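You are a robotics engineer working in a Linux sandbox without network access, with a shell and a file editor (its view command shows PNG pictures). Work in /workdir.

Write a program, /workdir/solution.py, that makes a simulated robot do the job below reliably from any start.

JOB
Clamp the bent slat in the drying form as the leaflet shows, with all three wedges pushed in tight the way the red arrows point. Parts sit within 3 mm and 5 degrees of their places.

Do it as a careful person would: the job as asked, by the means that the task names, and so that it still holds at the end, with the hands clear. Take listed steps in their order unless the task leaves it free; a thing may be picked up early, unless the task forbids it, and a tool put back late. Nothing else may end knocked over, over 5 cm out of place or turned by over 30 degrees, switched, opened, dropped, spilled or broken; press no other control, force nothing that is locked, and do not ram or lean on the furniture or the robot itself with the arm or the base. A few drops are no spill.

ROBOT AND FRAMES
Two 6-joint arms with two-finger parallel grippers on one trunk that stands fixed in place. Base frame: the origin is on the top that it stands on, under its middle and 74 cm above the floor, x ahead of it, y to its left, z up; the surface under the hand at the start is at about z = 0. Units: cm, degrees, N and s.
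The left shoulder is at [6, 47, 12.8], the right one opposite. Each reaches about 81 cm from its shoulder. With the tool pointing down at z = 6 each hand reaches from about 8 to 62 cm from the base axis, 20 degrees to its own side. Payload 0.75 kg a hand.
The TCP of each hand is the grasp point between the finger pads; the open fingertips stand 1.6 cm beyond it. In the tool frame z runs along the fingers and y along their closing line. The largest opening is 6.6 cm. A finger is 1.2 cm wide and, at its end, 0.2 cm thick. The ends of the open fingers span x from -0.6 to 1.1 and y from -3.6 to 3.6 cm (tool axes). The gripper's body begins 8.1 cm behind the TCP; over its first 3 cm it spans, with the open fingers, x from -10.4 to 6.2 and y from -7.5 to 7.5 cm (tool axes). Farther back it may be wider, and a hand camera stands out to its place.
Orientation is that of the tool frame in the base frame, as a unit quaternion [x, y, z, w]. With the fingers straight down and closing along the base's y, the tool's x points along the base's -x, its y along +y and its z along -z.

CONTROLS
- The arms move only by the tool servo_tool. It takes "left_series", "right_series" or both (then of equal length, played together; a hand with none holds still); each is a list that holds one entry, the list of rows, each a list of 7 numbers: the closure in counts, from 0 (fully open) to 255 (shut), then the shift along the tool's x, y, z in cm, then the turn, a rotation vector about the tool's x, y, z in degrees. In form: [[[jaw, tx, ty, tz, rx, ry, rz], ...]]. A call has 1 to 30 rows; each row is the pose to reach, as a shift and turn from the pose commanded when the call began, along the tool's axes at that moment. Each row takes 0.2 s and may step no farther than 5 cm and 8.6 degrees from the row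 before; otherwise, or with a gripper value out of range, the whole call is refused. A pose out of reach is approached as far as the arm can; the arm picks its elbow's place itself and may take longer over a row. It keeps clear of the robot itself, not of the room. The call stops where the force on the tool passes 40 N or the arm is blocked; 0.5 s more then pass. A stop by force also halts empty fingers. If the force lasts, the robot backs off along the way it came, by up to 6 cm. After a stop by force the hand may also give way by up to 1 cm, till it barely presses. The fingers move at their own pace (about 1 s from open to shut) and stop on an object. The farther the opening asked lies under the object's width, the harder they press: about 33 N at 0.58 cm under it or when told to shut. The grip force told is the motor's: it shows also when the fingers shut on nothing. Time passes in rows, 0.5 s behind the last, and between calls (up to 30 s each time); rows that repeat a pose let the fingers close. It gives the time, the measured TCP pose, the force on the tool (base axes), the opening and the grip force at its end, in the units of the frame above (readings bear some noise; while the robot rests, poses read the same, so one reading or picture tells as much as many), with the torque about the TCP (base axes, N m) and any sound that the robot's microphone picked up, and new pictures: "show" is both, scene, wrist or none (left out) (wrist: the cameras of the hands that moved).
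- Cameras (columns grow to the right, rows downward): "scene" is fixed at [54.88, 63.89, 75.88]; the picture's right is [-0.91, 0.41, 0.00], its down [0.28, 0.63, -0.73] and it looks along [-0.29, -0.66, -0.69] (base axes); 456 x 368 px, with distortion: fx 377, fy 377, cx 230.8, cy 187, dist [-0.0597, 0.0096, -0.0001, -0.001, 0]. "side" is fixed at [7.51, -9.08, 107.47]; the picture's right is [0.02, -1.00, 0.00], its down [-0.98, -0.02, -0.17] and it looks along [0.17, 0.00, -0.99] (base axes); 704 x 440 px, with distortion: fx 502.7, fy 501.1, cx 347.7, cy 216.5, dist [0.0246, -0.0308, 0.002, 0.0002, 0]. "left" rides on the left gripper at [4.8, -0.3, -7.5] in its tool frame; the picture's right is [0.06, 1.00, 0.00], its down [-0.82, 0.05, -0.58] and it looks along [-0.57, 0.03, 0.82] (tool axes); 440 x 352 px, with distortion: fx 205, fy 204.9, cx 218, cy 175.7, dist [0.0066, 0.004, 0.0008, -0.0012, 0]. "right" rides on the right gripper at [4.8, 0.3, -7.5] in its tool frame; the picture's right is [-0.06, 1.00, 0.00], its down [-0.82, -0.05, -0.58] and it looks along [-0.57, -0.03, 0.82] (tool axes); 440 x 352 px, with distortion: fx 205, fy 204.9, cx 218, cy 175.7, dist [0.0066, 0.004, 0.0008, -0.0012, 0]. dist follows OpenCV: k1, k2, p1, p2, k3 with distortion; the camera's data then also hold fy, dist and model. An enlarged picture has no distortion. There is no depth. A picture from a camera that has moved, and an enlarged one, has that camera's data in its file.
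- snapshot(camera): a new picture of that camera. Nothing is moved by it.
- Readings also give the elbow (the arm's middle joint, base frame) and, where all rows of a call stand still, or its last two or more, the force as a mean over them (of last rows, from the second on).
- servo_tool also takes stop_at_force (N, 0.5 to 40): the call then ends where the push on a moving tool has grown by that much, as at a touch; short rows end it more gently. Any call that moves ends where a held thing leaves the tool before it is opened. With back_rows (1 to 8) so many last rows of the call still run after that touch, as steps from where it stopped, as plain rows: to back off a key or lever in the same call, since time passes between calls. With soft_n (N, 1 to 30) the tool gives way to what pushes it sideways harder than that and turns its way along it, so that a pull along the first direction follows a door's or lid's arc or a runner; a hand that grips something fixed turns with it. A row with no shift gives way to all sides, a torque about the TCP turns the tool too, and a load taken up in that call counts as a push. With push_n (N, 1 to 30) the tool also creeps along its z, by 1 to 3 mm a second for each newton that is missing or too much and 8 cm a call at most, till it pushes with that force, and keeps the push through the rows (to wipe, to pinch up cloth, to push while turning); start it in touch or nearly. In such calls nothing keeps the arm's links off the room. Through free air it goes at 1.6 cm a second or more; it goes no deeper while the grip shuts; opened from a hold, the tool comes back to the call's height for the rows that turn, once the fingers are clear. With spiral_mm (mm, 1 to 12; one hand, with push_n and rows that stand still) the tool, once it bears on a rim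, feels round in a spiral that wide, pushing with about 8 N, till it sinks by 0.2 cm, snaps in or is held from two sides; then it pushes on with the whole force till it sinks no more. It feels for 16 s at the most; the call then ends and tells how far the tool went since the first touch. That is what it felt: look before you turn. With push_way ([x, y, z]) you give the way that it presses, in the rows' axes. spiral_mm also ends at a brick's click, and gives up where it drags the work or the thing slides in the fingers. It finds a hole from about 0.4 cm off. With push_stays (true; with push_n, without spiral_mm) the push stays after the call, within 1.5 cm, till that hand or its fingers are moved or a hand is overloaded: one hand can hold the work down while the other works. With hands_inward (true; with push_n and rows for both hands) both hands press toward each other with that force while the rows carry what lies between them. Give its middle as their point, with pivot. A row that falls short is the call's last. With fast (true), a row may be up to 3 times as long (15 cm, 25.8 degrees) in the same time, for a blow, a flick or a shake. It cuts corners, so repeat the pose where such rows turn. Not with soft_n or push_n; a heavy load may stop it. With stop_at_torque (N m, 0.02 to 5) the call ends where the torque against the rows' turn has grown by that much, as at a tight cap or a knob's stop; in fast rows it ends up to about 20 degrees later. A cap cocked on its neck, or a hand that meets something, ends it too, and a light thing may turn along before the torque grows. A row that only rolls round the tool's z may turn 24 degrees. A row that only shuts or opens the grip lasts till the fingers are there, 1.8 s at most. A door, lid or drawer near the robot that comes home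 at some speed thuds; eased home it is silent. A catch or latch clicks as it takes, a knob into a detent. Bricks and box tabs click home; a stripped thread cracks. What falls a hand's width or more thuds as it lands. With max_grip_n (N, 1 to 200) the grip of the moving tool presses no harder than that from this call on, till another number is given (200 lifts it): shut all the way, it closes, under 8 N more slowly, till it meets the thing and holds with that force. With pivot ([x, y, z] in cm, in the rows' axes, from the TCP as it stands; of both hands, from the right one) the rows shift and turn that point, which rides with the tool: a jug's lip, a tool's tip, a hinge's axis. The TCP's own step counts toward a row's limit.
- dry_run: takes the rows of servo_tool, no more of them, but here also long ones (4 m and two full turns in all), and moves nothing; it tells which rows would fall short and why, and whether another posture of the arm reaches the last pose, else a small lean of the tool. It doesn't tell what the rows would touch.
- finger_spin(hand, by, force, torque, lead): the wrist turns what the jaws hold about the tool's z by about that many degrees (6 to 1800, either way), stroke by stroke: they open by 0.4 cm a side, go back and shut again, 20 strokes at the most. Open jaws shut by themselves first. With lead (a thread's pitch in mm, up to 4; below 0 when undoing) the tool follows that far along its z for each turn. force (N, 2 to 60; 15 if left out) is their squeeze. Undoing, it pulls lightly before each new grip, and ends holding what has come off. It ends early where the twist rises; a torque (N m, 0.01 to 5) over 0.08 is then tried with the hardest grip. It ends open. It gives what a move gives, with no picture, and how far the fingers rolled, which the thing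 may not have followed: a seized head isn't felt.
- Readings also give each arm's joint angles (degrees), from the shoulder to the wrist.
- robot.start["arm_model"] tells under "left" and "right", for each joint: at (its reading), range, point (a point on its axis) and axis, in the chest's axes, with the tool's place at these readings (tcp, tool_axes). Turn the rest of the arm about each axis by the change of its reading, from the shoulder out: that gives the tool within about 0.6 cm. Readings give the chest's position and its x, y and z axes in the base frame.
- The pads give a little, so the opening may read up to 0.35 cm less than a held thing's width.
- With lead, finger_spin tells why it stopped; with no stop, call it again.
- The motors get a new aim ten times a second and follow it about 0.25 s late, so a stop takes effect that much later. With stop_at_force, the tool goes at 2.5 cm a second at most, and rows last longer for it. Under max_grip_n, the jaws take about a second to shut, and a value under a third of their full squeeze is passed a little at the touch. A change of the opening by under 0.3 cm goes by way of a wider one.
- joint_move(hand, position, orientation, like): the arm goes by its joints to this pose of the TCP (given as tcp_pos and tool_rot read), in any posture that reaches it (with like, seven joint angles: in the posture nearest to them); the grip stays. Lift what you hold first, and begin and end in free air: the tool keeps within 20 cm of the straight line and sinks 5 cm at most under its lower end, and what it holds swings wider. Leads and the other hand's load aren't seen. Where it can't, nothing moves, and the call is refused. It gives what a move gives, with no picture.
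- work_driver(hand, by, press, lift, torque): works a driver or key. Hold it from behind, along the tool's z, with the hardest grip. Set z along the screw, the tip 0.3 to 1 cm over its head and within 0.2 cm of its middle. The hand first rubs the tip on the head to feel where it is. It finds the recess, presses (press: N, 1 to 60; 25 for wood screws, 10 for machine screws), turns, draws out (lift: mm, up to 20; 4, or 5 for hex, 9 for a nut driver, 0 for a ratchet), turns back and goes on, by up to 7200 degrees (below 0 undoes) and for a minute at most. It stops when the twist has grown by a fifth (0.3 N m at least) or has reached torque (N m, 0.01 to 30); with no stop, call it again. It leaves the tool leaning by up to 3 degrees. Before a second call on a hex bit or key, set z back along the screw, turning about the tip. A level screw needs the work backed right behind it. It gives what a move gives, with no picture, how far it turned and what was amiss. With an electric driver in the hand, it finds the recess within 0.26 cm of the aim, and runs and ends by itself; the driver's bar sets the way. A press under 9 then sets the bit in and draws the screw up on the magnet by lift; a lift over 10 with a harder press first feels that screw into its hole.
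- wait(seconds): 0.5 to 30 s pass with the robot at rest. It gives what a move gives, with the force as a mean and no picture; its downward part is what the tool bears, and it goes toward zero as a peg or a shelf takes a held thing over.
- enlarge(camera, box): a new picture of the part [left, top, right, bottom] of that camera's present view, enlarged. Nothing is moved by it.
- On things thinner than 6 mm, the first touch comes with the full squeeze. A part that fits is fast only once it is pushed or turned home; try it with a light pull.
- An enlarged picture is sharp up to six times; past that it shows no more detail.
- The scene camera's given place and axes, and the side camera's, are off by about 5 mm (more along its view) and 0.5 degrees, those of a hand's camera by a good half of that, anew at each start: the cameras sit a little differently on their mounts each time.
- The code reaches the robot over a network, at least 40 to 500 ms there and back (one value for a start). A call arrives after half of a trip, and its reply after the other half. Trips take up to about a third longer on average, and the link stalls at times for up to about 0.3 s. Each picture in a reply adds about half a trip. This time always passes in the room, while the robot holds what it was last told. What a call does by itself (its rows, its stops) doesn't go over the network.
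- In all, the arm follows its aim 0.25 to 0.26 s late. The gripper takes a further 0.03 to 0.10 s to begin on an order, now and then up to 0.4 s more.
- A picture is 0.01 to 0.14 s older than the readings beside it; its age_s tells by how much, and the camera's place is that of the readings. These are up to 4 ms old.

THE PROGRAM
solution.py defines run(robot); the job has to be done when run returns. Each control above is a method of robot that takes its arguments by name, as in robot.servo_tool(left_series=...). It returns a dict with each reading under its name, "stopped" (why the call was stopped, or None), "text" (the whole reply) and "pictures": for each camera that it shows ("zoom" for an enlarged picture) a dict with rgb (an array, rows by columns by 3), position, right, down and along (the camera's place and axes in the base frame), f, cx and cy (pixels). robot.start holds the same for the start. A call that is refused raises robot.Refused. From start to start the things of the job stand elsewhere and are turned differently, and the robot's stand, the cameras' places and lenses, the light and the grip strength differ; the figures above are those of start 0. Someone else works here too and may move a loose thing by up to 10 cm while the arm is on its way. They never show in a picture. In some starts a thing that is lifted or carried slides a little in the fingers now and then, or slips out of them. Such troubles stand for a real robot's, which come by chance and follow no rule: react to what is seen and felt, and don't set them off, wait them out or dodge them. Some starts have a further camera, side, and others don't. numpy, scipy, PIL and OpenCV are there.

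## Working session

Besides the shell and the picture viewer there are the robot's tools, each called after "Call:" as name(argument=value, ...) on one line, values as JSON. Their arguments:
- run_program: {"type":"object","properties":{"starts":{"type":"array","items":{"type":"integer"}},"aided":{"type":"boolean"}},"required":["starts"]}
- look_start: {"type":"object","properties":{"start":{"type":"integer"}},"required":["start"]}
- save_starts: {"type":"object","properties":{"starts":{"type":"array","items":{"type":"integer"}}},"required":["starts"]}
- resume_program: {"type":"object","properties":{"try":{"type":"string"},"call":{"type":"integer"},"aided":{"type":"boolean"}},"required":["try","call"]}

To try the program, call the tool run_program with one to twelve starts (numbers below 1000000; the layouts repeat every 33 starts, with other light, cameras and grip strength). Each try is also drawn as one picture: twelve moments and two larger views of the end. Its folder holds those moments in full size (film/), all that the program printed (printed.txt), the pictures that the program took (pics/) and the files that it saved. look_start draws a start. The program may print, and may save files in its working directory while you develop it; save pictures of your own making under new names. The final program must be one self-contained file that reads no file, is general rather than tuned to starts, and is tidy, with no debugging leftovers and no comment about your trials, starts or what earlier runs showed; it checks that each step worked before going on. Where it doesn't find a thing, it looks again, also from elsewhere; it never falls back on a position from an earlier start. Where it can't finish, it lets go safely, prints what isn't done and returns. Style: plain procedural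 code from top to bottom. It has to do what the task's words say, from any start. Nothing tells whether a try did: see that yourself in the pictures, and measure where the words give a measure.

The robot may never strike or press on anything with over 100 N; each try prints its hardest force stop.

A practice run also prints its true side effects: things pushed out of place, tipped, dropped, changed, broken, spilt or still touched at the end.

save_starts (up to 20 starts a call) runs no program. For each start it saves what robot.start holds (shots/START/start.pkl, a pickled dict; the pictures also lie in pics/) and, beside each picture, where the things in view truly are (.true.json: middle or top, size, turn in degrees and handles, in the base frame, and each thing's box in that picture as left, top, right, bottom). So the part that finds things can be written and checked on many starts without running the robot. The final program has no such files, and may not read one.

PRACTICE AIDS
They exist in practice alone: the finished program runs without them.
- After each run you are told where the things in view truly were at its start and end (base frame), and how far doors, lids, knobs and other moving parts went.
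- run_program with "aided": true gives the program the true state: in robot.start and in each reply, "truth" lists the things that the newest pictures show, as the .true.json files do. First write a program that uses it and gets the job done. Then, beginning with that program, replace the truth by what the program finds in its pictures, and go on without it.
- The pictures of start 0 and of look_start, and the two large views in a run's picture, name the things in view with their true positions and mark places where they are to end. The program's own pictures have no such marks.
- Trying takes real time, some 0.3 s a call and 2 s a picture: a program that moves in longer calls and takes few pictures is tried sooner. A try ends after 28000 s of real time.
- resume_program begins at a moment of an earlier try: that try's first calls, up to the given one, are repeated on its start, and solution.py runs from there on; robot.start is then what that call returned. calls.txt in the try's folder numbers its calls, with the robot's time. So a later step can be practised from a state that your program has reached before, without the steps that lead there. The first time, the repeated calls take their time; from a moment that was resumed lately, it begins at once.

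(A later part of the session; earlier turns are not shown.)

```bash
cd /workdir && cat src/30_views.py src/40_finding.py
```

```text
# ---------------------------------------------------------------- pictures
# A view holds a picture's features (log brightness, red over green, green over blue) and where it was taken.
# Its drift is how far the arm, by its readings, takes the form to be from where the calibration has it.

def project(view, points):
    """Pixels of points given in the camera's frame."""
    return points[..., :2] / np.maximum(points[..., 2:], 0.3) * view["focal"] + view["centre"]


def sample(image, pixels, border=cv2.BORDER_CONSTANT):
    grid = pixels.astype(np.float32).reshape(-1, pixels.shape[-2], 2)
    parts = [cv2.remap(image, grid[k:k + 30000], None, cv2.INTER_LINEAR, borderMode=border) for k in range(0, len(grid), 30000)]
    return np.concatenate(parts).reshape(pixels.shape[:-1] + image.shape[2:])


def camera_pose(view, calibration=None):
    calibration = WORLD["calibration"] if calibration is None else calibration
    camera = view["camera"] @ twist(calibration[MOUNT[view["hand"]]])
    return inv(view["drift"]) @ correction(view["hand"], view["joints"], calibration) @ camera


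def tool_in_camera(view, calibration):
    return inv(view["camera"] @ twist(calibration[MOUNT[view["hand"]]])) @ view["tool"]


def finger_mask(view):
    """Where the hand's own fingers hide the scene."""
    mask = np.zeros(view["features"].shape[:2], np.uint8)
    half, seen_from = view["opening"] / 2, tool_in_camera(view, WORLD["calibration"])
    tip = [[x, half + y, FINGERTIP[2]] for x in (-0.12, 0.86) for y in (0, 0.15)]
    knee = [[-1.9, half + 0.45, -3.4], [-2.8, half + 2.3, -3.4], [1.9, half + 0.45, -3.4], [1.9, half + 2.3, -3.4]]
    root = [[x, half + y, z] for x, z in ((-2.8, -7.5), (2.3, -3.2), (2.3, -5.6)) for y in (0.45, 2.6)]
    for side, corners in itertools.product((1, -1), (tip + knee, knee + root)):
        pixels = project(view, apply(seen_from, np.array(corners) * [1, side, 1]))
        cv2.fillConvexPoly(mask, cv2.convexHull(np.int32(pixels)), 255)
    size = 2 * int(view["focal"][0] * 0.012 + 2) + 1
    return cv2.dilate(mask, np.ones((size, size), np.uint8))


def make_view(hand, picture, reply):
    rgb, focal = picture["rgb"], np.array([picture["f"], picture.get("fy", picture["f"])])
    matrix = np.array([[focal[0], 0, picture["cx"]], [0, focal[1], picture["cy"]], [0, 0, 1]])
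    maps = cv2.initUndistortRectifyMap(matrix, np.array(picture.get("dist", np.zeros(5)), float), None, matrix,
                                       rgb.shape[1::-1], cv2.CV_32FC1)
    rgb = cv2.remap(rgb.astype(np.float32), *maps, cv2.INTER_LINEAR, borderMode=cv2.BORDER_REPLICATE)
    log = np.log(cv2.GaussianBlur(rgb, (0, 0), 0.7) + 6)
    axes = Rotation.from_matrix(np.c_[picture["right"], picture["down"], picture["along"]]).as_matrix()
    view = {"hand": hand, "focal": focal, "centre": matrix[:2, 2], "camera": pose(axes, picture["position"]),
            "tool": read_pose(hand, reply), "joints": inverse(hand, read_pose(hand, reply)),
            "opening": reply[hand + "_grip_width"], "drift": np.eye(4),
            "features": np.dstack([log.mean(2), log[..., 0] - log[..., 1], log[..., 1] - log[..., 2]])}
    view["mask"] = finger_mask(view)
    return view


def look(hand):
    return make_view(hand, WORLD["robot"].snapshot(camera=hand)["pictures"][hand], WORLD["reply"])


def look_closely(view, points):
    """An enlarged view around points of the base frame, or None where they are out of the picture."""
    size = np.array(view["mask"].shape[::-1])
    pixels = np.clip(project(view, apply(inv(camera_pose(view)), points)), 0, size - 1)
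    half = size / 2 * np.clip((np.ptp(pixels, axis=0) / size).max() * 1.5, 0.2, 1)
    if np.ptp(pixels, axis=0).min() < 2 or half[0] > 0.42 * size[0]:
        return None
    middle = np.clip((pixels.min(0) + pixels.max(0)) / 2, half, size - half)
    box = [int(value) for value in np.r_[middle - half, middle + half]]
    picture = WORLD["robot"].enlarge(camera=view["hand"], box=box)["pictures"]["zoom"]
    return {**make_view(view["hand"], picture, WORLD["reply"]), "drift": view["drift"]}


# ---------------------------------------------------------------- fitting a shape's edges

def visible_edges(view, placed, edges, kind, others):
    """Those edges of a shape at a pose in the camera's frame that the view should show."""
    eye = inv(placed)[:3, 3]
    towards = unit(eye - edges[:, :3])
    first, second = (towards * edges[:, 6:9]).sum(1), (towards * edges[:, 9:]).sum(1)
    sharp = (edges[:, 6:9] * edges[:, 9:]).sum(1) < 0.5
    edges = edges[np.where(sharp, np.maximum(first, second) > 0.1, first * second < 0)]
    points = apply(placed, edges[:, :3])
    pixels = project(view, points)
    keep = (points[:, 2] > 2) & ((pixels > 4) & (pixels < np.array(view["mask"].shape[::-1]) - 5)).all(1)
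    if kind and keep.any():
        keep &= sample(view["mask"], pixels) == 0
        scene = [{"kind": other["kind"], "pose": inv(camera_pose(view)) @ other["pose"]} for other in others]
        for thing in [{"kind": kind, "pose": placed}] + scene:
            keep &= first_hit(thing, np.zeros(3), points) > 1 - 0.3 / norm(points, axis=1)
    return edges[keep]


def match_edges(view, placed, edges, reach):
    """Seeks across each edge, up to reach pixels, for the nearest strong step in the picture."""
    points = apply(placed, edges[:, :3])
    pixels = project(view, points)
    along = unit(project(view, apply(placed, edges[:, :3] + 0.05 * edges[:, 3:6])) - pixels)
    across = along[:, ::-1] * [1, -1]
    offsets = np.arange(-reach - 2.5, reach + 2.6, 0.5)
    line = pixels[:, None] + across[:, None] * offsets[:, None]
    profile = sum(sample(view["features"], line + along[:, None] * k, cv2.BORDER_REPLICATE) for k in (-1.5, 0, 1.5)) / 3
    step = norm(gaussian_filter1d(profile, 1.6, axis=1, order=1) * [2, 4, 4], axis=2)[:, 4:-4]
    offsets = offsets[4:-4]
    peak = (step[:, 1:-1] >= step[:, :-2]) & (step[:, 1:-1] > step[:, 2:])
    merit = peak * np.minimum(step[:, 1:-1], 0.12) * np.exp(-(offsets[1:-1] / reach) ** 2)
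    rows, best = np.arange(len(edges)), merit.argmax(1)
    before, at, after = step[rows, best], step[rows, best + 1], step[rows, best + 2]
    found = offsets[best + 1] + 0.25 * np.clip((before - after) / np.minimum(before - 2 * at + after, -1e-9), -1, 1)
    return {"points": edges[:, :3], "across": across, "at": (pixels * across).sum(1) + found,
            "trust": np.clip(at * peak[rows, best] / 0.06, 0, 1),
            "noise": np.hypot(0.45, 0.035 * view["focal"][0] / points[:, 2])}


def fit_edges(views, kind, edges, place, prior, covariance, reach, others=(), guess=None):
    """Fits numbers to the edges in the views; place(numbers, view) is the shape's pose in that camera's frame.

    The search narrows from reach (cm). Gives the numbers, their covariance, the share of the visible edges that
    were found where the fit puts them, and the number of those.
    """
    numbers, information = np.array(prior if guess is None else guess, float), inv(covariance)
    for narrowing in (1, 0.7, 0.45, 0.3, 0.15, 0, 0):
        matches = []
        for view in views:
            placed = place(numbers, view)
            shown = visible_edges(view, placed, edges, kind, others)
            if len(shown):
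                scale = view["focal"][0] / np.median(apply(placed, shown[:, :3])[:, 2])
                pixels = 2.0 + scale * max(0.08, reach * narrowing)
                matches.append((view, match_edges(view, placed, shown, round(pixels)), pixels))
        if not matches:
            return np.array(prior, float), covariance, 0.0, 0

        def misses(trial):
            return np.concatenate([(project(view, apply(place(trial, view), match["points"])) * match["across"]).sum(1)
                                   - match["at"] for view, match, _ in matches])

        trust, noise = (np.concatenate([match[key] for _, match, _ in matches]) for key in ("trust", "noise"))
        soft = np.concatenate([np.full(len(match["at"]), 0.25 * pixels) for _, match, pixels in matches])
        miss = misses(numbers)
        slope = np.array([misses(numbers + nudge) - miss for nudge in 1e-3 * np.eye(len(numbers))]).T * 1e3
        change = np.zeros(len(numbers))
        for _ in range(6):
            weight = trust / (1 + ((miss + slope @ change) / soft) ** 2) / noise ** 2 / 4
            total = slope.T @ (slope * weight[:, None]) + information
            change = -np.linalg.solve(total, slope.T @ (weight * miss) + information @ (numbers - prior))
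        numbers = numbers + change
    good = (abs(miss + slope @ change) < 1.8 * noise) & (trust > 0.3)
    return numbers, inv(total), good.mean(), int(good.sum())


# ---------------------------------------------------------------- calibration on the fingers and the form

def recalibrate(view, kind, edges, place, slack, reach, others=(), guess=None):
    """Fits the calibration, and six numbers for what it doesn't explain in this one view."""
    count = len(WORLD["calibration"])
    covariance = np.diag(np.r_[np.zeros(count), slack] ** 2)
    covariance[:count, :count] = WORLD["covariance"]
    numbers, covariance, share, found = fit_edges(
        [view], kind, edges, lambda trial, _: twist(trial[count:]) @ place(trial[:count]),
        np.r_[WORLD["calibration"], np.zeros(6)], covariance, reach, others, None if guess is None else np.r_[guess, np.zeros(6)])
    return numbers[:count], covariance[:count, :count], share, found


def calibrate_on_fingers(view):
    """The fingertips show how the camera truly sits on its hand."""
    edges = []
    for side in (1, -1):
        near, far = (np.array([x, side * (view["opening"] / 2 - 0.01), 1.526]) for x in (0.86, -0.115))
        for start, way in ((near, far - near), (far, 3 * np.array([-0.357, side * 0.098, -1])),
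                           (near + [0, side * 0.15, 0], 2.5 * np.array([0.204, side * 0.425, -1]))):
            edges += [[*(start + way * share), *unit(way), 0, 0, -1, 0, 0, 1] for share in np.linspace(0.1, 0.9, 11)]
    numbers, covariance, share, _ = recalibrate(view, None, np.array(edges), lambda trial: tool_in_camera(view, trial),
                                                [0.05, 0.05, 0.06, 0.01, 0.01, 0.01], 0.5)
    if share > 0.7:
        WORLD["calibration"], WORLD["covariance"] = numbers, covariance
        view["mask"] = finger_mask(view)
    return share > 0.7


def form_guesses(view, around, spread, turn):
    """Poses of the form that put red specks at its arrows and dark ones at its holes, the likeliest first."""
    size = np.ones((int(view["focal"][0] / 10) | 1,) * 2, np.uint8)
    red = cv2.morphologyEx(view["features"][..., 1] - view["features"][..., 2], cv2.MORPH_TOPHAT, size) / 0.5
    dark = cv2.morphologyEx(view["features"][..., 0], cv2.MORPH_BLACKHAT, size) / 0.7
    red, dark = (cv2.GaussianBlur(cv2.dilate(np.minimum(speck, 1) * (view["mask"] == 0), np.ones((5, 5))), (0, 0), 2)
                 for speck in (red, dark))
    arrows = [apply(station_frame(angle, 36.66, BOARD_TOP), [-3.1, 0, 0]) for angle in STATIONS]
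    marks = np.r_[arrows, np.c_[HOLES, np.full(3, BOARD_TOP)]]
    steps = np.arange(-spread, spread + 0.1, 0.4)
    shifts = np.array([[x, y, 0] for x in steps for y in steps]) + around[:3]
    rated, to_camera = [], inv(camera_pose(view))
    for yaw in around[3] + np.arange(-turn, turn + 0.1, 2.0):
        pixels = project(view, apply(to_camera, shifts[:, None] + marks @ rot_z(yaw).T))
        merit = sample(red, pixels[:, :3]).sum(1) + 0.6 * sample(dark, pixels[:, 3:]).sum(1)
        rated += [(merit[k], np.r_[shifts[k], yaw]) for k in np.argsort(-merit)[:40]]
    guesses = []
    for _, guess in sorted(rated, key=lambda entry: -entry[0]):
        if len(guesses) < 4 and all(norm((guess - other) * [1, 1, 1, 0.2]) > 2 for other in guesses):
            guesses.append(guess)
    return guesses


def calibrate_on_form(view, search=False):
    """Lets the form in a view improve the calibration; tells whether it was recognised."""
    guesses = [None]
    if search:
        around, spread, turn = (WORLD["calibration"][:4], 6, 10) if WORLD["form_found"] else ([30, -5, 0, 0], 24, 50)
        guesses = [np.r_[guess, WORLD["calibration"][4:]] for guess in form_guesses(view, np.array(around), spread, turn)]
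    others = WORLD["things"]
    fits = [recalibrate(view, "form", SHAPES["form"]["edges"], lambda trial: inv(camera_pose(view, trial)) @ form_pose(trial),
                        [0.04, 0.04, 0.04, 0.1, 0.1, 0.1], 1.5 if search else 0.35, others, guess) for guess in guesses]
    numbers, covariance, share, found = max(fits, key=lambda fit: fit[2] * fit[3] ** 0.5)
    recognised = share > 0.66 and found > (110 if search else 40)
    if recognised:
        WORLD.update(calibration=numbers, covariance=covariance, form_found=True)
    return recognised


def look_from(hand, tool):
    """A view from a pose, or None where the arm can't go there."""
    if joint_margin(hand, tool) < 0 or clearance(hand, tool, FULL_OPENING) < 2:
        return None
    try:
        travel(hand, tool)
    except Trouble as trouble:
        print("a look is taken from another place than meant:", trouble)
    return look(hand)


def calibrate(hand):
    """Finds the form with this hand's camera and looks at it from several sides; gives the views."""
    side = np.sign(SHOULDER[hand][1])
    views, fingers_seen, good = [], False, 0
    for x, y in ((24, 10), (18, 12), (30, 16), (24, 2), (14, 18)):
        view = look_from(hand, pose(pointing_down(0), (x, side * y - 4, 28)))
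        if view:
            views.append(view)
            fingers_seen = fingers_seen or calibrate_on_fingers(view)
            if calibrate_on_form(view, search=True):
                break
    else:
        raise Trouble(f"the {hand} camera doesn't find the form")
    for x, y, z, yaw, tilt in ((-5, 6, 20, 75, 0), (-6, 3, 17, -35, 0), (-12, 8, 18, 20, -15), (-6, 14, 23, 90, -20),
                               (-7, 10, 22, 0, -5), (-8, 13, 19, 45, -25)):
        view = good < 3 and look_from(hand, form_pose() @ pose(pointing_down(-side * yaw, tilt), (x, side * y, z)))
        if view:
            views.append(view)
            fingers_seen = fingers_seen or calibrate_on_fingers(view)
            good += calibrate_on_form(view) or calibrate_on_form(view, search=True)
    if good < 2:
        raise Trouble(f"the {hand} arm can't be calibrated on the form")
    return views


# ---------------------------------------------------------------- finding the parts
# Each material's looks against the table: share, then mean and spread of brightness, saturation and redness.

COLOURS = {
    "table": [(0.88, 0.01, 0, 0, 0.12, 0.04, 0.02), (0.07, -0.25, -0.25, -0.01, 0.7, 0.13, 0.03),
              (0.05, -0.5, 0.05, 0, 0.4, 0.07, 0.03)],
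    "form": [(0.6, 0.28, -0.09, -0.06, 0.19, 0.04, 0.02), (0.25, 0.51, -0.1, -0.11, 0.24, 0.09, 0.03),
             (0.15, -0.52, 0.19, -0.06, 0.5, 0.19, 0.13)],
    "wedge": [(0.37, -0.3, 0.57, 0.23, 0.35, 0.13, 0.045), (0.35, 0.23, 0.33, 0.21, 0.15, 0.09, 0.035),
< truncated lines 266-269 >
..., 0.17, 0.06),
             (0.24, -0.47, 0.67, -0.2, 0.28, 0.12, 0.07)],
    "block": [(0.52, 0.49, -0.23, -0.07, 0.14, 0.1, 0.05), (0.18, -0.64, 0.36, -0.14, 0.2, 0.09, 0.03),
              (0.17, -0.28, 0.15, -0.11, 0.18, 0.08, 0.025), (0.13, 0.15, -0.07, -0.07, 0.17, 0.07, 0.03)],
    "stand": [(0.6, 0.55, 0.06, -0.15, 0.16, 0.09, 0.04), (0.34, -0.07, 0.2, -0.15, 0.25, 0.09, 0.05),
              (0.06, -0.84, 0.61, -0.25, 0.25, 0.15, 0.1)],
}
BANDS = ("slat", "block")
NEEDED = {"stand": 1, "slat": 1, "block": 1, "wedge": 3, "dog": 3}

# The ways in which a part can rest: its axes, how usual that is, and by how many degrees its tilt is open.
RESTS = {
    "stand": [(np.eye(3), 1, 0.3)],
    "slat": [(np.eye(3), 1, 0.3), (rot_y(90), 0.8, 2), (rot_y(-90), 0.8, 5)],
    "block": [(np.eye(3), 1, 0.3), (rot_y(90), 0.8, 2), (rot_y(-90), 0.8, 5)],
    "wedge": [(np.eye(3), 1, 0.3), (rot_y(-5.7) @ rot_x(90), 0.85, 1), (rot_y(-90), 0.8, 1)],
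    "dog": [(np.eye(3), 1, 0.3), (rot_y(90), 1, 1.5), (rot_y(180), 0.85, 0.3), (rot_y(35), 0.88, 8),
            (rot_y(62), 0.88, 8), (rot_y(118), 0.8, 8)],
}
ANCHORS = {
    "stand": [[x, 0, 0] for x in (-6, -3, 0, 3, 6)],
    "slat": np.c_[arc(30.6, 30.6, 24, 12), np.zeros(13)],
    "block": np.c_[arc(32.2, 32.2, 24, 12), np.zeros(13)],
    "wedge": [[x, 0, 0] for x in (-2, -0.7, 0.7, 2)],
    "dog": [[0, 0, z] for z in (-2.4, -0.8, 0.8, 2.4)],
}


def pixel_rays(view, step):
    """The camera's place, and rays of unit depth through the middles of squares of pixels."""
    rows, columns = (np.arange(size // step) * step + (step - 1) / 2 for size in view["mask"].shape)
    flat = (np.dstack(np.meshgrid(columns, rows)) - view["centre"]) / view["focal"]
    camera = camera_pose(view)
    return camera[:3, 3], np.dstack([flat, np.ones(flat.shape[:2])]) @ camera[:3, :3].T


def depth_map(view, things, step):
    """Depth of the given things for each square of pixels; zero where the fingers hide the scene."""
    eye, rays = pixel_rays(view, step)
    depth = np.min([first_hit(thing, eye, rays.reshape(-1, 3)) for thing in things], axis=0).reshape(rays.shape[:2])
    return np.where(view["mask"][step // 2::step, step // 2::step][:len(depth), :depth.shape[1]] > 0, 0, np.minimum(depth, 500))


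def fixtures():
    return [thing for thing in obstacles() if thing["kind"] in ("form", "leaflet")]


def against_table(view):
    """Features less those of the table nearby, which takes out the light's colour and its fall-off."""
    eye, rays = pixel_rays(view, 8)
    spots = eye - rays * eye[2] / np.minimum(rays[..., 2:], -1e-3)
    table = (depth_map(view, fixtures(), 8) == 500) & (abs(spots[..., :2] - [28, 0]) < [32, 58]).all(2)
    coarse = view["features"][4::8, 4::8][:len(rays), :rays.shape[1]]
    samples = WORLD["table_colours"][view["hand"]]
    if table.mean() > 0.15 or not samples:
        samples.append(np.median(coarse[table], axis=0))
    usual = np.median(samples, axis=0)
    weight = np.float32(table * np.exp(-norm((coarse - usual) / [1.0, 0.09, 0.09], axis=2) ** 2))[..., None]
    sums = cv2.GaussianBlur(np.dstack([coarse * weight, weight]), (0, 0), view["focal"][0] / 50)
    local = np.float32((sums[..., :3] + 0.003 * usual) / (sums[..., 3:] + 0.003))
    return view["features"] - cv2.resize(local, view["mask"].shape[::-1])


def likeness(view):
    """For each kind of part, how much each pixel looks like it (from -1 to 1), and the fixtures' depth."""
    if "likeness" not in view:
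        light, red, yellow = np.moveaxis(against_table(view), 2, 0)
        colour = (light, red + yellow, red - yellow)
        density = {name: sum(share / np.prod(numbers[3:]) * np.exp(-0.5 * sum(
            ((channel - mean) / spread) ** 2 for channel, mean, spread in zip(colour, numbers[:3], numbers[3:])))
            for share, *numbers in swatches).astype(np.float32) for name, swatches in COLOURS.items()}
        form, view["depth"] = (cv2.resize(np.float32(depth_map(view, things, 3)), light.shape[::-1], interpolation=cv2.INTER_NEAREST)
                               for things in (fixtures()[:1], fixtures()))
        behind = np.where(form < 500, density["form"], density["table"]) + np.where(view["depth"] < form, 60, 0.5)
        parts = sum(density[kind] for kind in NEEDED)
        rivals = {kind: behind + 0.15 * (parts - density[kind]) for kind in NEEDED}
        view["likeness"] = {kind: np.float32((density[kind] - rivals[kind]) / (density[kind] + rivals[kind] + 2))
                            for kind in NEEDED}
    return view["likeness"]


def evidence(views, kind, known, around, radius):
    """Per view: the camera, and a picture of likeness and free depth from which the known parts are taken out."""
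    layers = []
    for view in views:
        to_camera = inv(camera_pose(view))
        spot = apply(to_camera, around)
        slant = (np.array(view["mask"].shape[::-1]) / 2 + 10) / view["focal"]
        if (abs(spot[:2]) - slant * spot[2] < radius * np.hypot(1, slant)).all():
            layer = np.dstack([likeness(view)[kind], view["depth"]])
            for thing in known:
                blank_out(layer, view, to_camera, thing)
            layers.append((view, to_camera, layer))
    return layers


def blank_out(layer, view, to_camera, thing):
    for outline, bottom, top in SHAPES[thing["kind"]]["solids"]:
        pieces = [outline[[k, k + 1, -k - 2, -k - 1]] for k in range(len(outline) // 2 - 1)]
        for piece in pieces if thing["kind"] in BANDS else [outline]:
            points = apply(to_camera @ thing["pose"], [[*corner, z] for corner in piece for z in (bottom, top)])
            if points[:, 2].min() > 1:
                hull = cv2.convexHull(np.int32(np.round(project(view, points))))
                cv2.fillConvexPoly(layer, hull, (-0.3, 500))
                cv2.polylines(layer, [hull], True, (-0.3, 500), 3)


def rate_poses(layers, kind, poses, thinning=1):
    """For each pose, the likeness summed over the part's outline in all views, and the area seen."""
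    skin = SHAPES[kind]["skin"][::thinning].astype(np.float32)
    merit, area = np.zeros(len(poses)), np.zeros(len(poses))
    for view, to_camera, layer in layers:
        placed = np.float32(to_camera @ poses)
        axes = placed[:, :3, :3].transpose(0, 2, 1)
        points = skin[:, :3] @ axes + placed[:, None, :3, 3]
        facing = np.maximum(-np.einsum("nmk,nmk->nm", skin[:, 3:6] @ axes, points), 0) / norm(points, axis=2)
        found = sample(layer, project(view, points))
        weight = facing * skin[:, 6] * thinning * (found[..., 1] > points[..., 2] - 0.5) * (points[..., 2] > 2)
        merit, area = merit + (weight * found[..., 0]).sum(1), area + weight.sum(1)
    return merit, area


def support_height(points):
    x, y, _ = np.moveaxis(apply(inv(form_pose()), points), -1, 0)
    former = (np.hypot(x - ARC_CENTRE, y) < 29.7) & (abs(y) < 13.3) & (x < 8)
    return WORLD["calibration"][2] + np.where(former, 6.0, np.where((abs(x) < 8.6) & (abs(y) < 17.6), BOARD_TOP, 0))


def set_down(kind, poses):
    """The poses, lowered or raised till the part rests on the table or the form."""
    edges = SHAPES[kind]["edges"]
    points = edges[::len(edges) // 120 + 1, :3] @ poses[:, :3, :3].transpose(0, 2, 1) + poses[:, None, :3, 3]
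    poses = poses.copy()
    poses[:, 2, 3] += (support_height(points) - points[..., 2]).max(1)
    return poses


def likely_spots(layers, around, radius, count):
    """Places over which the views agree best that there is something of the right colour."""
    xs, ys = (np.arange(max(middle - radius, low), min(middle + radius, high), 0.6)
              for middle, low, high in zip(around, (-8, -72), (70, 60)))
    grid = np.dstack([*np.meshgrid(xs, ys), np.zeros((len(ys), len(xs)))])
    grid[..., 2] = support_height(grid)
    merit = []
    for height in (1.2, 2.6, 4.4):
        total, seen = 0, 0.7
        for view, to_camera, layer in layers:
            points = apply(to_camera, grid + [0, 0, height])
            found = sample(layer, project(view, points))
            visible = (found[..., 1] > points[..., 2]) & (points[..., 2] > 2)
            total, seen = total + visible * found[..., 0], seen + visible
        merit.append(total / seen)
    merit = np.tensordot([1, 0.5, 0.3], np.maximum(np.minimum.accumulate(merit) + 0.3, 0), 1)
    merit = cv2.GaussianBlur(merit, (0, 0), 1.2) - 1.3 * cv2.GaussianBlur(merit, (0, 0), 6)
    spots = []
    while len(spots) < count and merit.max() > 0.05:
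        spots.append(grid.reshape(-1, 3)[merit.argmax()])
        merit[norm(grid - spots[-1], axis=2) < 3.5] = 0
    return spots


def along_arc(angle):
    """Slides a slat or block along its own curve."""
    return shift(31.4, 0, 0) @ pose(rot_z(angle)) @ shift(-31.4, 0, 0)


def best_rest(layers, kind, spot):
    """The resting pose near a spot that explains the views best."""
    random, results = np.random.default_rng(0), []
    for axes, usual, loose in RESTS[kind]:
        turns = [rot_z(yaw) @ axes for yaw in range(0, 360, 12 if kind in BANDS else 20)]
        poses = set_down(kind, np.array([pose(turn, spot - turn @ anchor) for turn in turns for anchor in ANCHORS[kind]]))
        merit, _ = rate_poses(layers, kind, poses, 3)
        if results and merit.max() < 0.25 * max(result[0] for result in results):
            continue
        poses = poses[np.argsort(-merit)[:8]]
        for size in (0.9, 0.6, 0.35, 0.2):
            steps = random.normal(size=(56, 5)) * size * ([0.5, 0.5, 3, 0, 6 * (usual == 1)] if kind in BANDS else
                                                          [1, 1, 15, 2 * loose * (loose > 3), 0])
            tried = [shift(x, y, 0) @ pose(rot_z(yaw) @ parent[:3, :3] @ rot_y(tilt), parent[:3, 3]) @ along_arc(slide)
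                     for (x, y, yaw, tilt, slide), parent in zip(steps, itertools.cycle(poses))]
            poses = set_down(kind, np.r_[poses, tried])
            merit, area = rate_poses(layers, kind, poses)
            order = np.argsort(-merit)[:5]
            poses = poses[order]
        results.append((merit[order[0]] * usual, area[order[0]], poses[0], loose))
    merit, area, found, loose = max(results, key=lambda result: result[0])
    return {"kind": kind, "pose": found, "loose": loose, "merit": merit, "area": area}


def measure(views, thing, spread, reach):
    """A thing's pose fitted to its edges, and the share of them found; spread is by the base's axes."""
    start = thing["pose"]

    def moved(numbers):
        return pose(rot_vec(numbers[3:]) @ start[:3, :3], start[:3, 3] + numbers[:3])

    cameras = {id(view): inv(camera_pose(view)) for view in views}
    others = [other for other in obstacles([thing]) if other["kind"] != thing["kind"] or
              norm(other["pose"][:3, 3] - start[:3, 3]) > 2]
    numbers, _, share, found = fit_edges(views, thing["kind"], SHAPES[thing["kind"]]["edges"],
                                         lambda trial, view: cameras[id(view)] @ moved(trial), np.zeros(6),
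                                         np.diag(np.square(spread)), reach, others)
    return moved(numbers), share * min(1, found / 20)


def examine(views, kind, spot, known):
    """The part of a kind that best fits the views at a spot, either way round, with a trust from 0 to 1."""
    size = np.ptp(SHAPES[kind]["edges"][:, :3], axis=0).max()
    layers = evidence(views, kind, known, spot, size)
    thing = best_rest(layers, kind, spot)
    clarity = thing["merit"] / (thing["area"] + 0.4 * size ** 1.5)
    if clarity < 0.1:
        return {**thing, "trust": 0}
    nearest = sorted((view for view, _, _ in layers), key=lambda view: norm(view["camera"][:3, 3] - spot))[:5]
    starts = [thing["pose"]]
    if kind == "wedge" or kind == "dog" and abs(thing["pose"][2, 2]) < 0.2:
        starts.append(pose(rot_z(180) @ thing["pose"][:3, :3], thing["pose"][:3, 3]))
    if kind in BANDS and thing["pose"][2, 2] > 0.9:
        starts += [thing["pose"] @ along_arc(angle) for angle in (-1.6, 1.6)]
    if kind == "dog" and abs(thing["pose"][2, 2]) > 0.99:
        starts.append(thing["pose"] @ pose(rot_y(180)))
    fits = [measure(nearest, {"kind": kind, "pose": start}, [0.4, 0.4, 0.1, thing["loose"], thing["loose"], 5], 0.5)
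            for start in starts]
    merits, _ = rate_poses(layers, kind, np.array([fit[0] for fit in fits]))
    found, share = fits[np.argmax([fit[1] + merit / thing["merit"] + 0.04 * fit[0][2, 2] for fit, merit in zip(fits, merits)])]
    return {"kind": kind, "pose": found, "loose": thing["loose"], "trust": clarity ** 0.5 * share}


def search(views, kind, count, around=(30, -5, 0), radius=75, known=()):
    """Up to count parts of a kind that the views show within a radius, the surest first."""
    known, found = [thing for thing in known if thing["kind"] in NEEDED], []
    layers = evidence(views, kind, known, around, radius)
    for spot in likely_spots(layers, around, radius, 2 * count + 4) if layers else ():
        if all(distance_to(thing, spot[None] + [0, 0, 1.2])[0] > 1.5 for thing in found if thing["trust"] > 0.4):
            thing = examine(views, kind, spot, known + [other for other in found if other["trust"] > 0.4])
            twins = [other for other in found if norm(other["pose"][:3, 3] - thing["pose"][:3, 3]) < 2.2]
            if thing["trust"] > max([0.15] + [twin["trust"] for twin in twins]):
                found = [other for other in found if not any(other is twin for twin in twins)] + [thing]
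        if sum(thing["trust"] > 0.55 for thing in found) >= count:
            break
    return sorted(found, key=lambda thing: -thing["trust"])[:count]


def find_leaflet(views):
    """The leaflet's easel behind the form: where the sheet's pale rim stands out most."""
    skin = SHAPES["leaflet"]["skin"]
    inner, outer = skin[skin[:, 6] > 0, :3], skin[skin[:, 6] < 0, :3]
    pale = [np.dstack([cv2.GaussianBlur(view["features"] @ np.float32([1, -1, -1]), (0, 0), 1.5),
                       np.float32(view["mask"] == 0)]) for view in views]
    best = np.array([17, 0, 0])
    for spans, steps in (((12, 20, 15), (1.0, 1.3, 3)), ((1, 2, 3), (0.25, 0.4, 0.75))):
        tried = best + np.array(list(itertools.product(*(np.arange(-span, span + 0.01, step) for span, step in zip(spans, steps)))))
        poses = np.array([form_pose() @ pose(rot_z(yaw) @ rot_x(90), (x, y, 0)) for x, y, yaw in tried])
        merit = np.zeros(len(poses))
        for view, image in zip(views, pale):
            placed = np.float32(inv(camera_pose(view)) @ poses)
            a, b = (sample(image, project(view, np.float32(rim) @ placed[:, :3, :3].transpose(0, 2, 1) + placed[:, None, :3, 3]))
                    for rim in (inner, outer))
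            merit += (np.clip(a[..., 0] - b[..., 0], -0.3, 0.6) * (a[..., 1] * b[..., 1] > 0.99)).sum(1)
        best = tried[merit.argmax()]
    return {"kind": "leaflet", "pose": poses[merit.argmax()]}
```

```bash
cd /workdir && cat src/50_planning.py src/60_handling.py
```

```text
# ---------------------------------------------------------------- choosing grips and postures
# A grip is the tool's pose in the part's frame, with the part's width between the fingers.

def make_grip(axes, tip, width, cost=0.0):
    return {"pose": pose(axes, np.array(tip) - axes @ FINGERTIP), "width": width, "cost": cost}


def dog_grip(tilt):
    """Grips that have the camera look along the dog cost more, since they show little of it and hide the hole."""
    axes = pointing_down(0, tilt)
    tip = axes[:, 2] * 0.6 + [0, 0, 1.7 if abs(tilt) < 60 else 0.9]
    return make_grip(axes, tip, 2 * DOG_RADIUS, 4 * np.exp(-((tilt - 25) / 22) ** 2))


def top_grips(yaws, tilts, tip, width):
    return [make_grip(pointing_down(yaw, tilt), tip, width) for yaw in yaws for tilt in tilts]


GRIPS = {
    "slat": top_grips((90, 270), range(-35, 36, 7), (0, 0, SLAT_HEIGHT / 2 - 2.2), 1.2),
    "block": top_grips((90, 270), range(-35, 36, 7), (0, 0, BLOCK_HEIGHT / 2 - 1.9), 2.0),
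    "stand": [grip for x in (0, -3.5, 3.5, -6.5, 6.5) for grip in top_grips((0, 180), (-20, 0, 20), (x, 0, 0), 3.6)],
    "wedge": top_grips((0, 180), range(-48, 49, 8), (-1.7, 0, WEDGE_HEIGHT / 2 - 0.95), 2.12)
    + [make_grip(axes, axes[:, 2] * 0.25 - [1.5, 0, 0], WEDGE_HEIGHT)
       for axes in (rot_x(-90) @ pointing_down(yaw, tilt) for yaw in (0, 180) for tilt in range(-48, 49, 16))],
    "dog": [dog_grip(side * tilt) for tilt in (12, 24, 36, 45, 54, 70, 90, 110, 135) for side in (1, -1)] + [dog_grip(0), dog_grip(180)],
}
SYMMETRIES = {"slat": [np.eye(4)], "block": [np.eye(4)], "stand": [np.eye(4)], "wedge": [np.eye(4), pose(rot_x(180))],
              "dog": [pose(rot_z(angle)) for angle in range(0, 360, 15)]}


def above(tool, height, back=0.0):
    return shift(0, 0, height) @ tool @ shift(0, 0, -back)


def clearing_height(kind, placed, tool):
    """How far the tool must rise for its fingertips to clear the part that they grip."""
    top = apply(placed, SHAPES[kind]["edges"][:, :3])[:, 2].max()
    return min(top - apply(tool, FINGERTIP)[2] + 1.0, 5.5)


def posture_cost(hand, tool):
    """Grows near the joints' limits, at long reach, near the other arm and near poses that have failed."""
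    margin = joint_margin(hand, tool)
    if margin < 2:
        return np.inf
    reach = norm(apply(tool, [0, 0, -HAND_LENGTH]) - SHOULDER[hand])
    crowding = max(0, 28 - norm(tool[:2, 3] - parking_pose(OTHER[hand])[:2, 3]))
    failed = sum(side == hand and norm(untwist(inv(other) @ tool) / [9, 9, 9, 25, 25, 25]) < 1 for side, other in WORLD["shunned"])
    return 0.12 * max(0, 14 - margin) + (max(0, reach - 49) / 6.5) ** 2 + 0.5 * crowding + 6 * failed


def room_cost(hand, tool, width, things, handled=()):
    """Grows as the fingers come near other things, or the rest of the arm near anything."""
    balls = arm_balls(hand, tool, width)
    fingers = balls_clearance(balls[balls[:, 3] == 0], things)
    body = balls_clearance(balls[balls[:, 3] > 0], [*things, *handled])
    return np.inf if fingers < 0.03 or body < 0.7 else 5 * max(0, 0.6 - fingers) + 1.2 * max(0, 2.5 - body)


def stances(kind, placed, things, margins, only=None):
    """For each hand and grip, the best way to hold a part at a pose: cost, tool pose, part's pose and opening."""
    best, part = {}, {"kind": kind, "pose": placed}
    for hand, (number, grip) in itertools.product(SHOULDER, enumerate(GRIPS[kind])):
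        options = []
        for twin in (placed @ symmetry for symmetry in SYMMETRIES[kind]) if only is None or (hand, number) in only else ():
            tool = twin @ grip["pose"]
            if abs(tool[2, 1]) < 0.15 and tool[2, 2] < -0.55:
                cost = posture_cost(hand, tool) + 7 * (1 + tool[2, 2]) + grip["cost"] / 2
                if cost < np.inf:
                    high = above(tool, clearing_height(kind, placed, tool), 4)
                    options.append((cost + 0.5 * posture_cost(hand, high), tool, twin, high))
        for cost, tool, twin, high in sorted(options, key=lambda option: option[0]):
            if cost >= best.get((hand, number), [np.inf])[0]:
                break
            for extra, margin in enumerate(margins):
                width = min(grip["width"] + margin, FULL_OPENING)
                total = cost + 1.5 * extra + room_cost(hand, tool, width, things, [part])
                if total < best.get((hand, number), [np.inf])[0] and room_cost(hand, high, width, things) < np.inf:
                    best[hand, number] = (total, tool, twin, width)
    return best


def pair_up(picks, puts):
    """The cheapest hand and grip that serve both to pick a part up and to put it down."""
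    plans = [{"cost": picks[key][0] + puts[key][0], "hand": key[0], "grip": key[1], "from": picks[key][2],
              "opening": picks[key][3], "to": puts[key][2]} for key in picks if key in puts]
    return min(plans, key=lambda plan: plan["cost"], default={"cost": np.inf})


def free_spots(thing, count):
    """Open places on the table to set a part down on, within easy reach of an arm."""
    size = 16 if thing["kind"] in BANDS else 7
    spots = np.array([[x, y, 3.0] for x in range(12, 50, 3) for y in range(-48, 49, 3)])
    feet = np.min([norm(spots[:, :2] - shoulder[:2], axis=1) for shoulder in SHOULDER.values()], axis=0)
    room = np.min([distance_to(other, spots, 20) for other in obstacles([thing])] + [feet - 11, norm(spots[:, :2], axis=1) - 6], axis=0)
    merit = np.minimum(room - size, 3) - 0.04 * norm(spots - thing["pose"][:3, 3], axis=1) - 0.1 * abs(feet - 33)
    merit[room < size - 2.5] = -np.inf
    chosen = []
    while len(chosen) < count and merit.max() > -np.inf:
        chosen.append(spots[merit.argmax()])
        merit[norm(spots - chosen[-1], axis=1) < 13] = -np.inf
    return chosen


def interim_poses(thing):
    """Stable poses in which a part may be set down to be gripped anew."""
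    kind, upright = thing["kind"], thing["pose"][2, 2] > 0.97
    rests = [np.eye(3)] if upright else {"dog": [rot_y(90)], "wedge": [np.eye(3), rot_y(-90)]}.get(kind, [])
    for spot, axes in itertools.product(free_spots(thing, 4), rests):
        for yaw in range(0, 360, 360 if kind == "dog" and upright else 45):
            yield set_down(kind, pose(rot_z(yaw) @ axes, spot)[None])[0]


def plan_carry(thing, goal, by_way=True):
    """How to bring a part to its goal; where one grip won't do it well, the plan leads to an interim pose."""
    kind, things = thing["kind"], obstacles([thing])
    picks, puts = stances(kind, thing["pose"], things, (1.6, 0.7)), stances(kind, goal, things, (0.7,))
    plan = {**pair_up(picks, puts), "final": True}
    if plan["cost"] > 14 and by_way and picks and puts:
        for interim in interim_poses(thing):
            holds = stances(kind, interim, things, (1.6,), {*picks, *puts})
            first, second = pair_up(picks, holds), pair_up(holds, puts)
            if first["cost"] + second["cost"] + 6 < plan["cost"]:
                plan = {**first, "cost": first["cost"] + second["cost"] + 6, "final": False}
    return plan


def plan_push(thing, spot, direction, length, hands):
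    """Hand and tool pose with the shut fingertips leading at a spot, to push along a level direction."""
    things, options = obstacles([thing]), []
    for hand, (yaw, lead), more, lean in itertools.product(hands, ((180, 16), (0, 25), (90, 29), (270, 29)), (0, 8), (0, -15, 15, -30, 30)):
        axes = rot_z(bearing(direction)) @ rot_x(lean) @ rot_y(-lead - more) @ pointing_down(yaw)
        front = {180: [0.86, 0, 0], 0: [-0.12, 0, 0], 90: [0.37, -0.15, 0], 270: [0.37, 0.15, 0]}[yaw]
        tool = pose(axes, spot - axes @ (np.array(front) + [0, 0, FINGERTIP[2]]))
        stroke = [shift(direction * reach) @ tool for reach in (-0.6, length)]
        cost = sum(posture_cost(hand, end) for end in (*stroke, above(stroke[0], 5))) / 2 + 7 * (1 + tool[2, 2])
        options.append((cost + 0.004 * abs(way_state(hand, tool)[3] - way_state(hand, tool_pose(hand))[3])
                        + 1.5 * (hand != hands[0]), hand, tool, stroke))
    best = (np.inf, None, None)
    for cost, hand, tool, stroke in sorted(options, key=lambda option: option[0]):
        if cost < best[0]:
            cost += max(room_cost(hand, end, 0, things, [thing]) for end in stroke)
            best = min(best, (cost, hand, tool), key=lambda option: option[0])
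    if best[0] == np.inf:
        raise Trouble(f"no hand has room to push the {thing['kind']}")
    return best[1:]


def plan_look(points, distance, hands, unlike, skip, facing):
    """Hand and tool pose whose camera shows points from a distance, from another side than the poses unlike.

    With facing, a bearing, it looks that way at a slant.
    """
    options, things, spot = [], obstacles(), (points.min(0) + points.max(0)) / 2
    yaws, tilts = (range(0, 360, 20), (-20, 0, 18)) if facing is None else (facing + np.array([-7, 0, 7]), (-24, -14, -4))
    for hand, yaw, tilt in itertools.product(hands, yaws, tilts):
        axes, view = pointing_down(yaw, tilt), WORLD["first_views"][hand]
        eye = spot - axes @ [-0.31, 0, 0.95] * distance
        tool = pose(axes, eye - axes @ CAMERA)
        cost = posture_cost(hand, tool) + 0.02 * abs(tilt - 8) + 2 * (hand != hands[0])
        if cost < np.inf:
            pixels = project(view, apply(inv(view["camera"]) @ view["tool"] @ inv(tool), points))
            cost += 10 * np.mean(sample(255 - view["mask"], pixels) < 255)
            cost += 0.004 * abs(way_state(hand, tool)[3] - way_state(hand, tool_pose(hand))[3])
            cost += sum(max(0, 5 - norm(untwist(inv(other) @ tool)[3:]) / 20) for other in unlike)
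            options.append((cost, hand, tool, eye))
    best = (np.inf, None, None)
    for cost, hand, tool, eye in sorted(options, key=lambda option: option[0]):
        if cost < best[0] and balls_clearance(arm_balls(hand, tool, FULL_OPENING), things) > 2.5:
            hits = np.min([first_hit(thing, eye, points - eye) for thing in obstacles(skip)], axis=0)
            best = min(best, (cost + 6 * np.mean(hits < 1 - 0.6 / distance), hand, tool), key=lambda option: option[0])
    if best[0] == np.inf:
        raise Trouble("no camera can be brought to look there")
    return best[1:]


# ---------------------------------------------------------------- keeping track of the parts

SURVEY = {"right": [(16, -20, 29, 70, 15), (18, -24, 29, 130, 5), (25, -33, 30, 30, 12), (24, -52, 30, -20, 10),
                    (38, -46, 30, 0, 0), (42, -32, 30, 0, 0), (38, -17, 29, 10, 0)],
          "left": [(36, 12, 29, -20, 0), (40, 32, 30, 0, 0), (24, 36, 30, -10, 10), (20, 18, 29, -50, 15)]}


def take_over(hand):
    """Gets the other arm out of this one's way."""
    park(OTHER[hand])


def nearest_hands(spot):
    return sorted(SHOULDER, key=lambda hand: norm(tool_pose(hand)[:2, 3] - spot[:2]))


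def patch_around(spot, radius):
    return np.c_[circle(spot[:2], radius, 8), np.full(8, spot[2])]


def look_at(points, distance, unlike=(), skip=(), facing=None):
    hand, tool = plan_look(points, distance, nearest_hands(points.mean(0)), unlike, skip, facing)
    take_over(hand)
    set_jaw(hand, FULL_OPENING)
    travel(hand, tool)
    return look(hand)


def survey(hand):
    take_over(hand)
    set_jaw(hand, FULL_OPENING)
    views = [look_from(hand, pose(pointing_down(yaw, tilt), position)) for *position, yaw, tilt in SURVEY[hand]]
    return [view for view in views if view]


def others_than(thing):
    return [other for other in WORLD["things"] if other is not thing and not any(other is held for held in WORLD["held"].values())]


def look_for(thing, radius=14, tries=3):
    """Seeks a part around where it was last known, from one side after another; tells whether it was found."""
    views, spot = [], thing["pose"][:3, 3] * [1, 1, 0]
    spot[2] = support_height(spot) + 1.5
    for _ in range(tries):
        views.append(look_at(patch_around(spot, radius / 2), 36 if thing["kind"] in BANDS else 29,
                             [view["tool"] for view in views], [thing]))
        found = search(views, thing["kind"], 1, spot, radius, others_than(thing)) if len(views) > 1 else []
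        if found and found[0]["trust"] > 0.36:
            thing.update(found[0])
            return True
    return False


def take_stock(views):
    """Finds all parts that aren't in their places yet, with more looks at doubtful ones and for missing ones."""
    spots = [np.array([x, y, 2.0]) for x, y in ((50, -14), (52, -38), (20, -52), (8, -12), (32, -27), (48, 6), (14, 8),
                                                (12, -30), (36, -52), (42, 38), (20, 26))]
    while True:
        WORLD["things"] = [thing for thing in WORLD["things"] if thing.get("settled") or thing["kind"] == "leaflet"]
        missing = []
        for kind, count in NEEDED.items():
            count -= sum(thing["kind"] == kind for thing in WORLD["things"])
            found = search(views, kind, count, known=WORLD["things"]) if count else []
            WORLD["things"] += found
            missing += [kind] * (count - len(found))
        for thing in [thing for thing in WORLD["things"] if thing.get("trust", 1) < 0.36 and not thing.get("settled")]:
            if not look_for(thing, 5, 2):
                WORLD["things"] = [other for other in WORLD["things"] if other is not thing]
                missing.append(thing["kind"])
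        missing = [kind for kind in missing if kind != "stand"]
        if not missing:
            return
        if not spots:
            raise Trouble("not found: " + ", ".join(missing))
        for spot in spots[:6]:
            try:
                views = views + [look_at(patch_around(spot, 5), 27)]
            except Trouble as trouble:
                print("a look was left out:", trouble)
        spots = spots[6:]


def find_again(thing):
    if not look_for(thing):
        take_stock(survey("right") + survey("left"))


def lies_as_known(views, thing, reach, height_spread=0.15):
    """Refines a part's pose from near views; false where it isn't there."""
    placed, share = measure(views, thing, [0.5, 0.5, height_spread, thing["loose"], thing["loose"], 4], reach)
    merit, area = rate_poses(evidence(views, thing["kind"], (), placed[:3, 3], 15), thing["kind"], placed[None])
    there = share > 0.75 or share > 0.45 and merit[0] > 0.05 * area[0]
    if there:
        thing["pose"] = placed
    return there


def corners_of(thing):
    edges = SHAPES[thing["kind"]]["edges"]
    return apply(thing["pose"], edges[::len(edges) // 40, :3])


def with_close_up(view, *things):
    close = None if things[0]["kind"] in BANDS else look_closely(view, np.vstack([corners_of(thing) for thing in things]))
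    return [close or view]


def align_on_form(view):
    """Sets a view's drift by the form that it shows, and gives it."""
    to_camera, form = inv(camera_pose(view)), form_pose()
    numbers, _, share, found = fit_edges(
        [view], "form", SHAPES["form"]["edges"], lambda trial, _: to_camera @ form @ twist(trial),
        np.zeros(6), np.diag(np.square([0.3, 0.3, 0.15, 0.2, 0.2, 0.4])), 0.5, WORLD["things"])
    if share > 0.55 and found > 25:
        view["drift"] = form @ twist(numbers) @ inv(form)
    return view["drift"]


# ---------------------------------------------------------------- picking up and putting down

def pick_up(thing, plan):
    """Grips and lifts a part; false where it turns out to lie otherwise than the plan assumes."""
    hand, grip, kind = plan["hand"], GRIPS[thing["kind"]][plan["grip"]], thing["kind"]
    twin, planned = inv(thing["pose"]) @ plan["from"], thing["pose"]
    height = clearing_height(kind, planned, plan["from"] @ grip["pose"])
    take_over(hand)
    set_jaw(hand, FULL_OPENING if room_cost(hand, above(plan["from"] @ grip["pose"], height, 4), FULL_OPENING, obstacles()) < 1 else plan["opening"])
    travel(hand, above(plan["from"] @ grip["pose"], height, 4))
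    if not lies_as_known(with_close_up(look(hand), thing), thing, 0.9):
        find_again(thing)
        return False
    change = untwist(inv(planned) @ thing["pose"])
    if norm(change[:3]) > 1.5 or norm(change[3:]) > 12:
        return False
    set_jaw(hand, plan["opening"])
    move(hand, above(thing["pose"] @ twin @ grip["pose"], height))
    if not lies_as_known(with_close_up(look(hand), thing), thing, 0.4):
        move(hand, above(tool_pose(hand), 4))
        find_again(thing)
        return False
    tool = thing["pose"] @ twin @ grip["pose"]
    settle(hand, above(tool, height), 0.15)
    if move(hand, tool, 1.2)["stopped"] or settle(hand, tool, 0.12, tries=4) > 0.5:
        WORLD["shunned"].append((hand, tool))
        raise Trouble(f"the fingers don't get round the {kind}")
    offset = untwist(inv(tool_pose(hand)) @ tool)
    set_jaw(hand, 0)
    thing["pose"] = thing["pose"] @ twin
    thing["in_hand"] = twist(offset * [1, 0, 1, 0, 1, 0]) @ inv(grip["pose"])
    thing.update(width=grip["width"], came_from=thing["pose"], settled=False)
    WORLD["held"][hand] = thing
    check_hold(hand)
    move(hand, above(tool_pose(hand), 3.5), 1.5)
    check_hold(hand)
    return True


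def check_hold(hand):
    thing = WORLD["held"][hand]
    if not -0.75 < opening(hand) - thing["width"] < 0.5:
        raise Trouble(f"the {thing['kind']} isn't in the fingers as it should be")


def measure_in_hand(hand, reach=0.8):
    """Sees how the part now sits in the fingers; gives the view."""
    thing, view = WORLD["held"][hand], look(hand)
    check_hold(hand)
    start, tip = thing["in_hand"], shift(FINGERTIP)
    thing["pose"] = tool_pose(hand) @ start
    views = with_close_up(view, thing)
    numbers, _, share, found = fit_edges(
        views, thing["kind"], SHAPES[thing["kind"]]["edges"],
        lambda trial, seen: tool_in_camera(seen, WORLD["calibration"]) @ tip @ twist(trial) @ inv(tip) @ start,
        np.zeros(6), np.diag(np.square([0.3, 0.06, 0.3, 2, 4, 2])), reach)
    if share < 0.4 or found < 15:
        raise Trouble(f"the {thing['kind']} can't be made out in the hand")
    thing["in_hand"] = tip @ twist(numbers) @ inv(tip) @ start
    thing["pose"] = tool_pose(hand) @ thing["in_hand"]
    return view


def tool_for(hand, placed):
    return placed @ inv(WORLD["held"][hand]["in_hand"])


def carry_over(hand, placed, height):
    """Brings the held part over a pose, and corrects for how it sits in the hand and how the form is seen."""
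    travel(hand, above(tool_for(hand, placed), height))
    drift = align_on_form(measure_in_hand(hand))
    move(hand, above(tool_for(hand, drift @ placed), height))
    return drift


def lower(hand, placed, tolerance, point=(0, 0, 0), step=1.2):
    """Moves the held part to a pose, exact to a tolerance at one of its points."""
    tool = tool_for(hand, placed)
    if move(hand, tool, step)["stopped"]:
        raise Trouble(f"the {WORLD['held'][hand]['kind']} met something on its way down")
    settle(hand, tool, tolerance, apply(WORLD["held"][hand]["in_hand"], point))
    check_hold(hand)


def let_go(hand):
    """Opens the fingers a little and draws them up and off; gives the part."""
    thing = WORLD["held"].pop(hand)
    thing["pose"], thing["loose"] = tool_pose(hand) @ thing["in_hand"], 1.0
    set_jaw(hand, thing["width"] + 0.7)
    tool = tool_pose(hand)
    height = clearing_height(thing["kind"], thing["pose"], tool)
    drive(hand, straight(tool, above(tool, height), 1.2) + straight(above(tool, height), above(tool, height, 4), 2))
    return thing


def set_aside(hand, placed):
    carry_over(hand, placed, 3.5)
    lower(hand, above(placed, 0.5), 0.2)
    move(hand, above(tool_for(hand, placed), -0.15), 0.6)
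    let_go(hand)


def withdraw(hand):
    """Raises a hand that is among the parts."""
    if tool_pose(hand)[2, 3] < 15:
        move(hand, above(tool_pose(hand), 6), 1.2)


def empty_hand(hand):
    """Puts back what a hand holds, by feel where its seat in the fingers can't be seen; gives that part."""
    thing = WORLD["held"][hand]
    if opening(hand) > 0.4:
        try:
            withdraw(hand)
            set_aside(hand, thing["came_from"])
        except Trouble as trouble:
            print("the part is put down by feel:", trouble)
    if hand in WORLD["held"] and opening(hand) > 0.4:
        travel(hand, above(tool_for(hand, thing["came_from"]), 5))
        move(hand, above(tool_for(hand, thing["came_from"]), -0.3), 0.4, stop_at_force=10)
    return let_go(hand) if hand in WORLD["held"] else thing


# ---------------------------------------------------------------- pushing

def push(thing, stance, direction, start, end):
    """Pushes with shut fingertips from start to end along a direction, counted from the stance, or till the part
    bears; gives how far they got."""
    hand, tool = stance
    arm = WORLD["arms"][hand]
    behind = shift((start - 0.6) * direction) @ tool
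    over = above(behind, clearing_height(thing["kind"], thing["pose"], behind))
    take_over(hand)
    set_jaw(hand, 0)
    travel(hand, over)
    settle(hand, over, 0.2)
    if move(hand, behind, 1.2)["stopped"] or settle(hand, behind, 0.15, tries=3) > 0.6:
        WORLD["shunned"].append((hand, tool))
        raise Trouble(f"the fingers don't get behind the {thing['kind']}")

    def reached():
        return (apply(tool_pose(hand), FINGERTIP) - apply(tool, FINGERTIP)) @ direction

    for reach in np.arange(end - 0.55, start - 0.5, -0.7)[::-1]:
        move(hand, shift(reach * direction) @ tool, 0.4)
        if reached() < reach - 0.6:
            break
    strain = 0
    while reached() < end - 0.015 and strain < 0.6:
        before, step = reached(), np.clip(0.55 * (end - reached()), 0.025, 0.2)
        send(hand, [shift(step * direction) @ arm["command"]] * 2)
        strain += max(step - (reached() - before), 0.01)
    went = reached()
    thing["pose"] = shift(max(went - start, 0) * direction) @ thing["pose"]
    behind = shift((went - 0.6) * direction) @ tool
    move(hand, behind, 1.0)
    move(hand, above(behind, 6))
    return went
```

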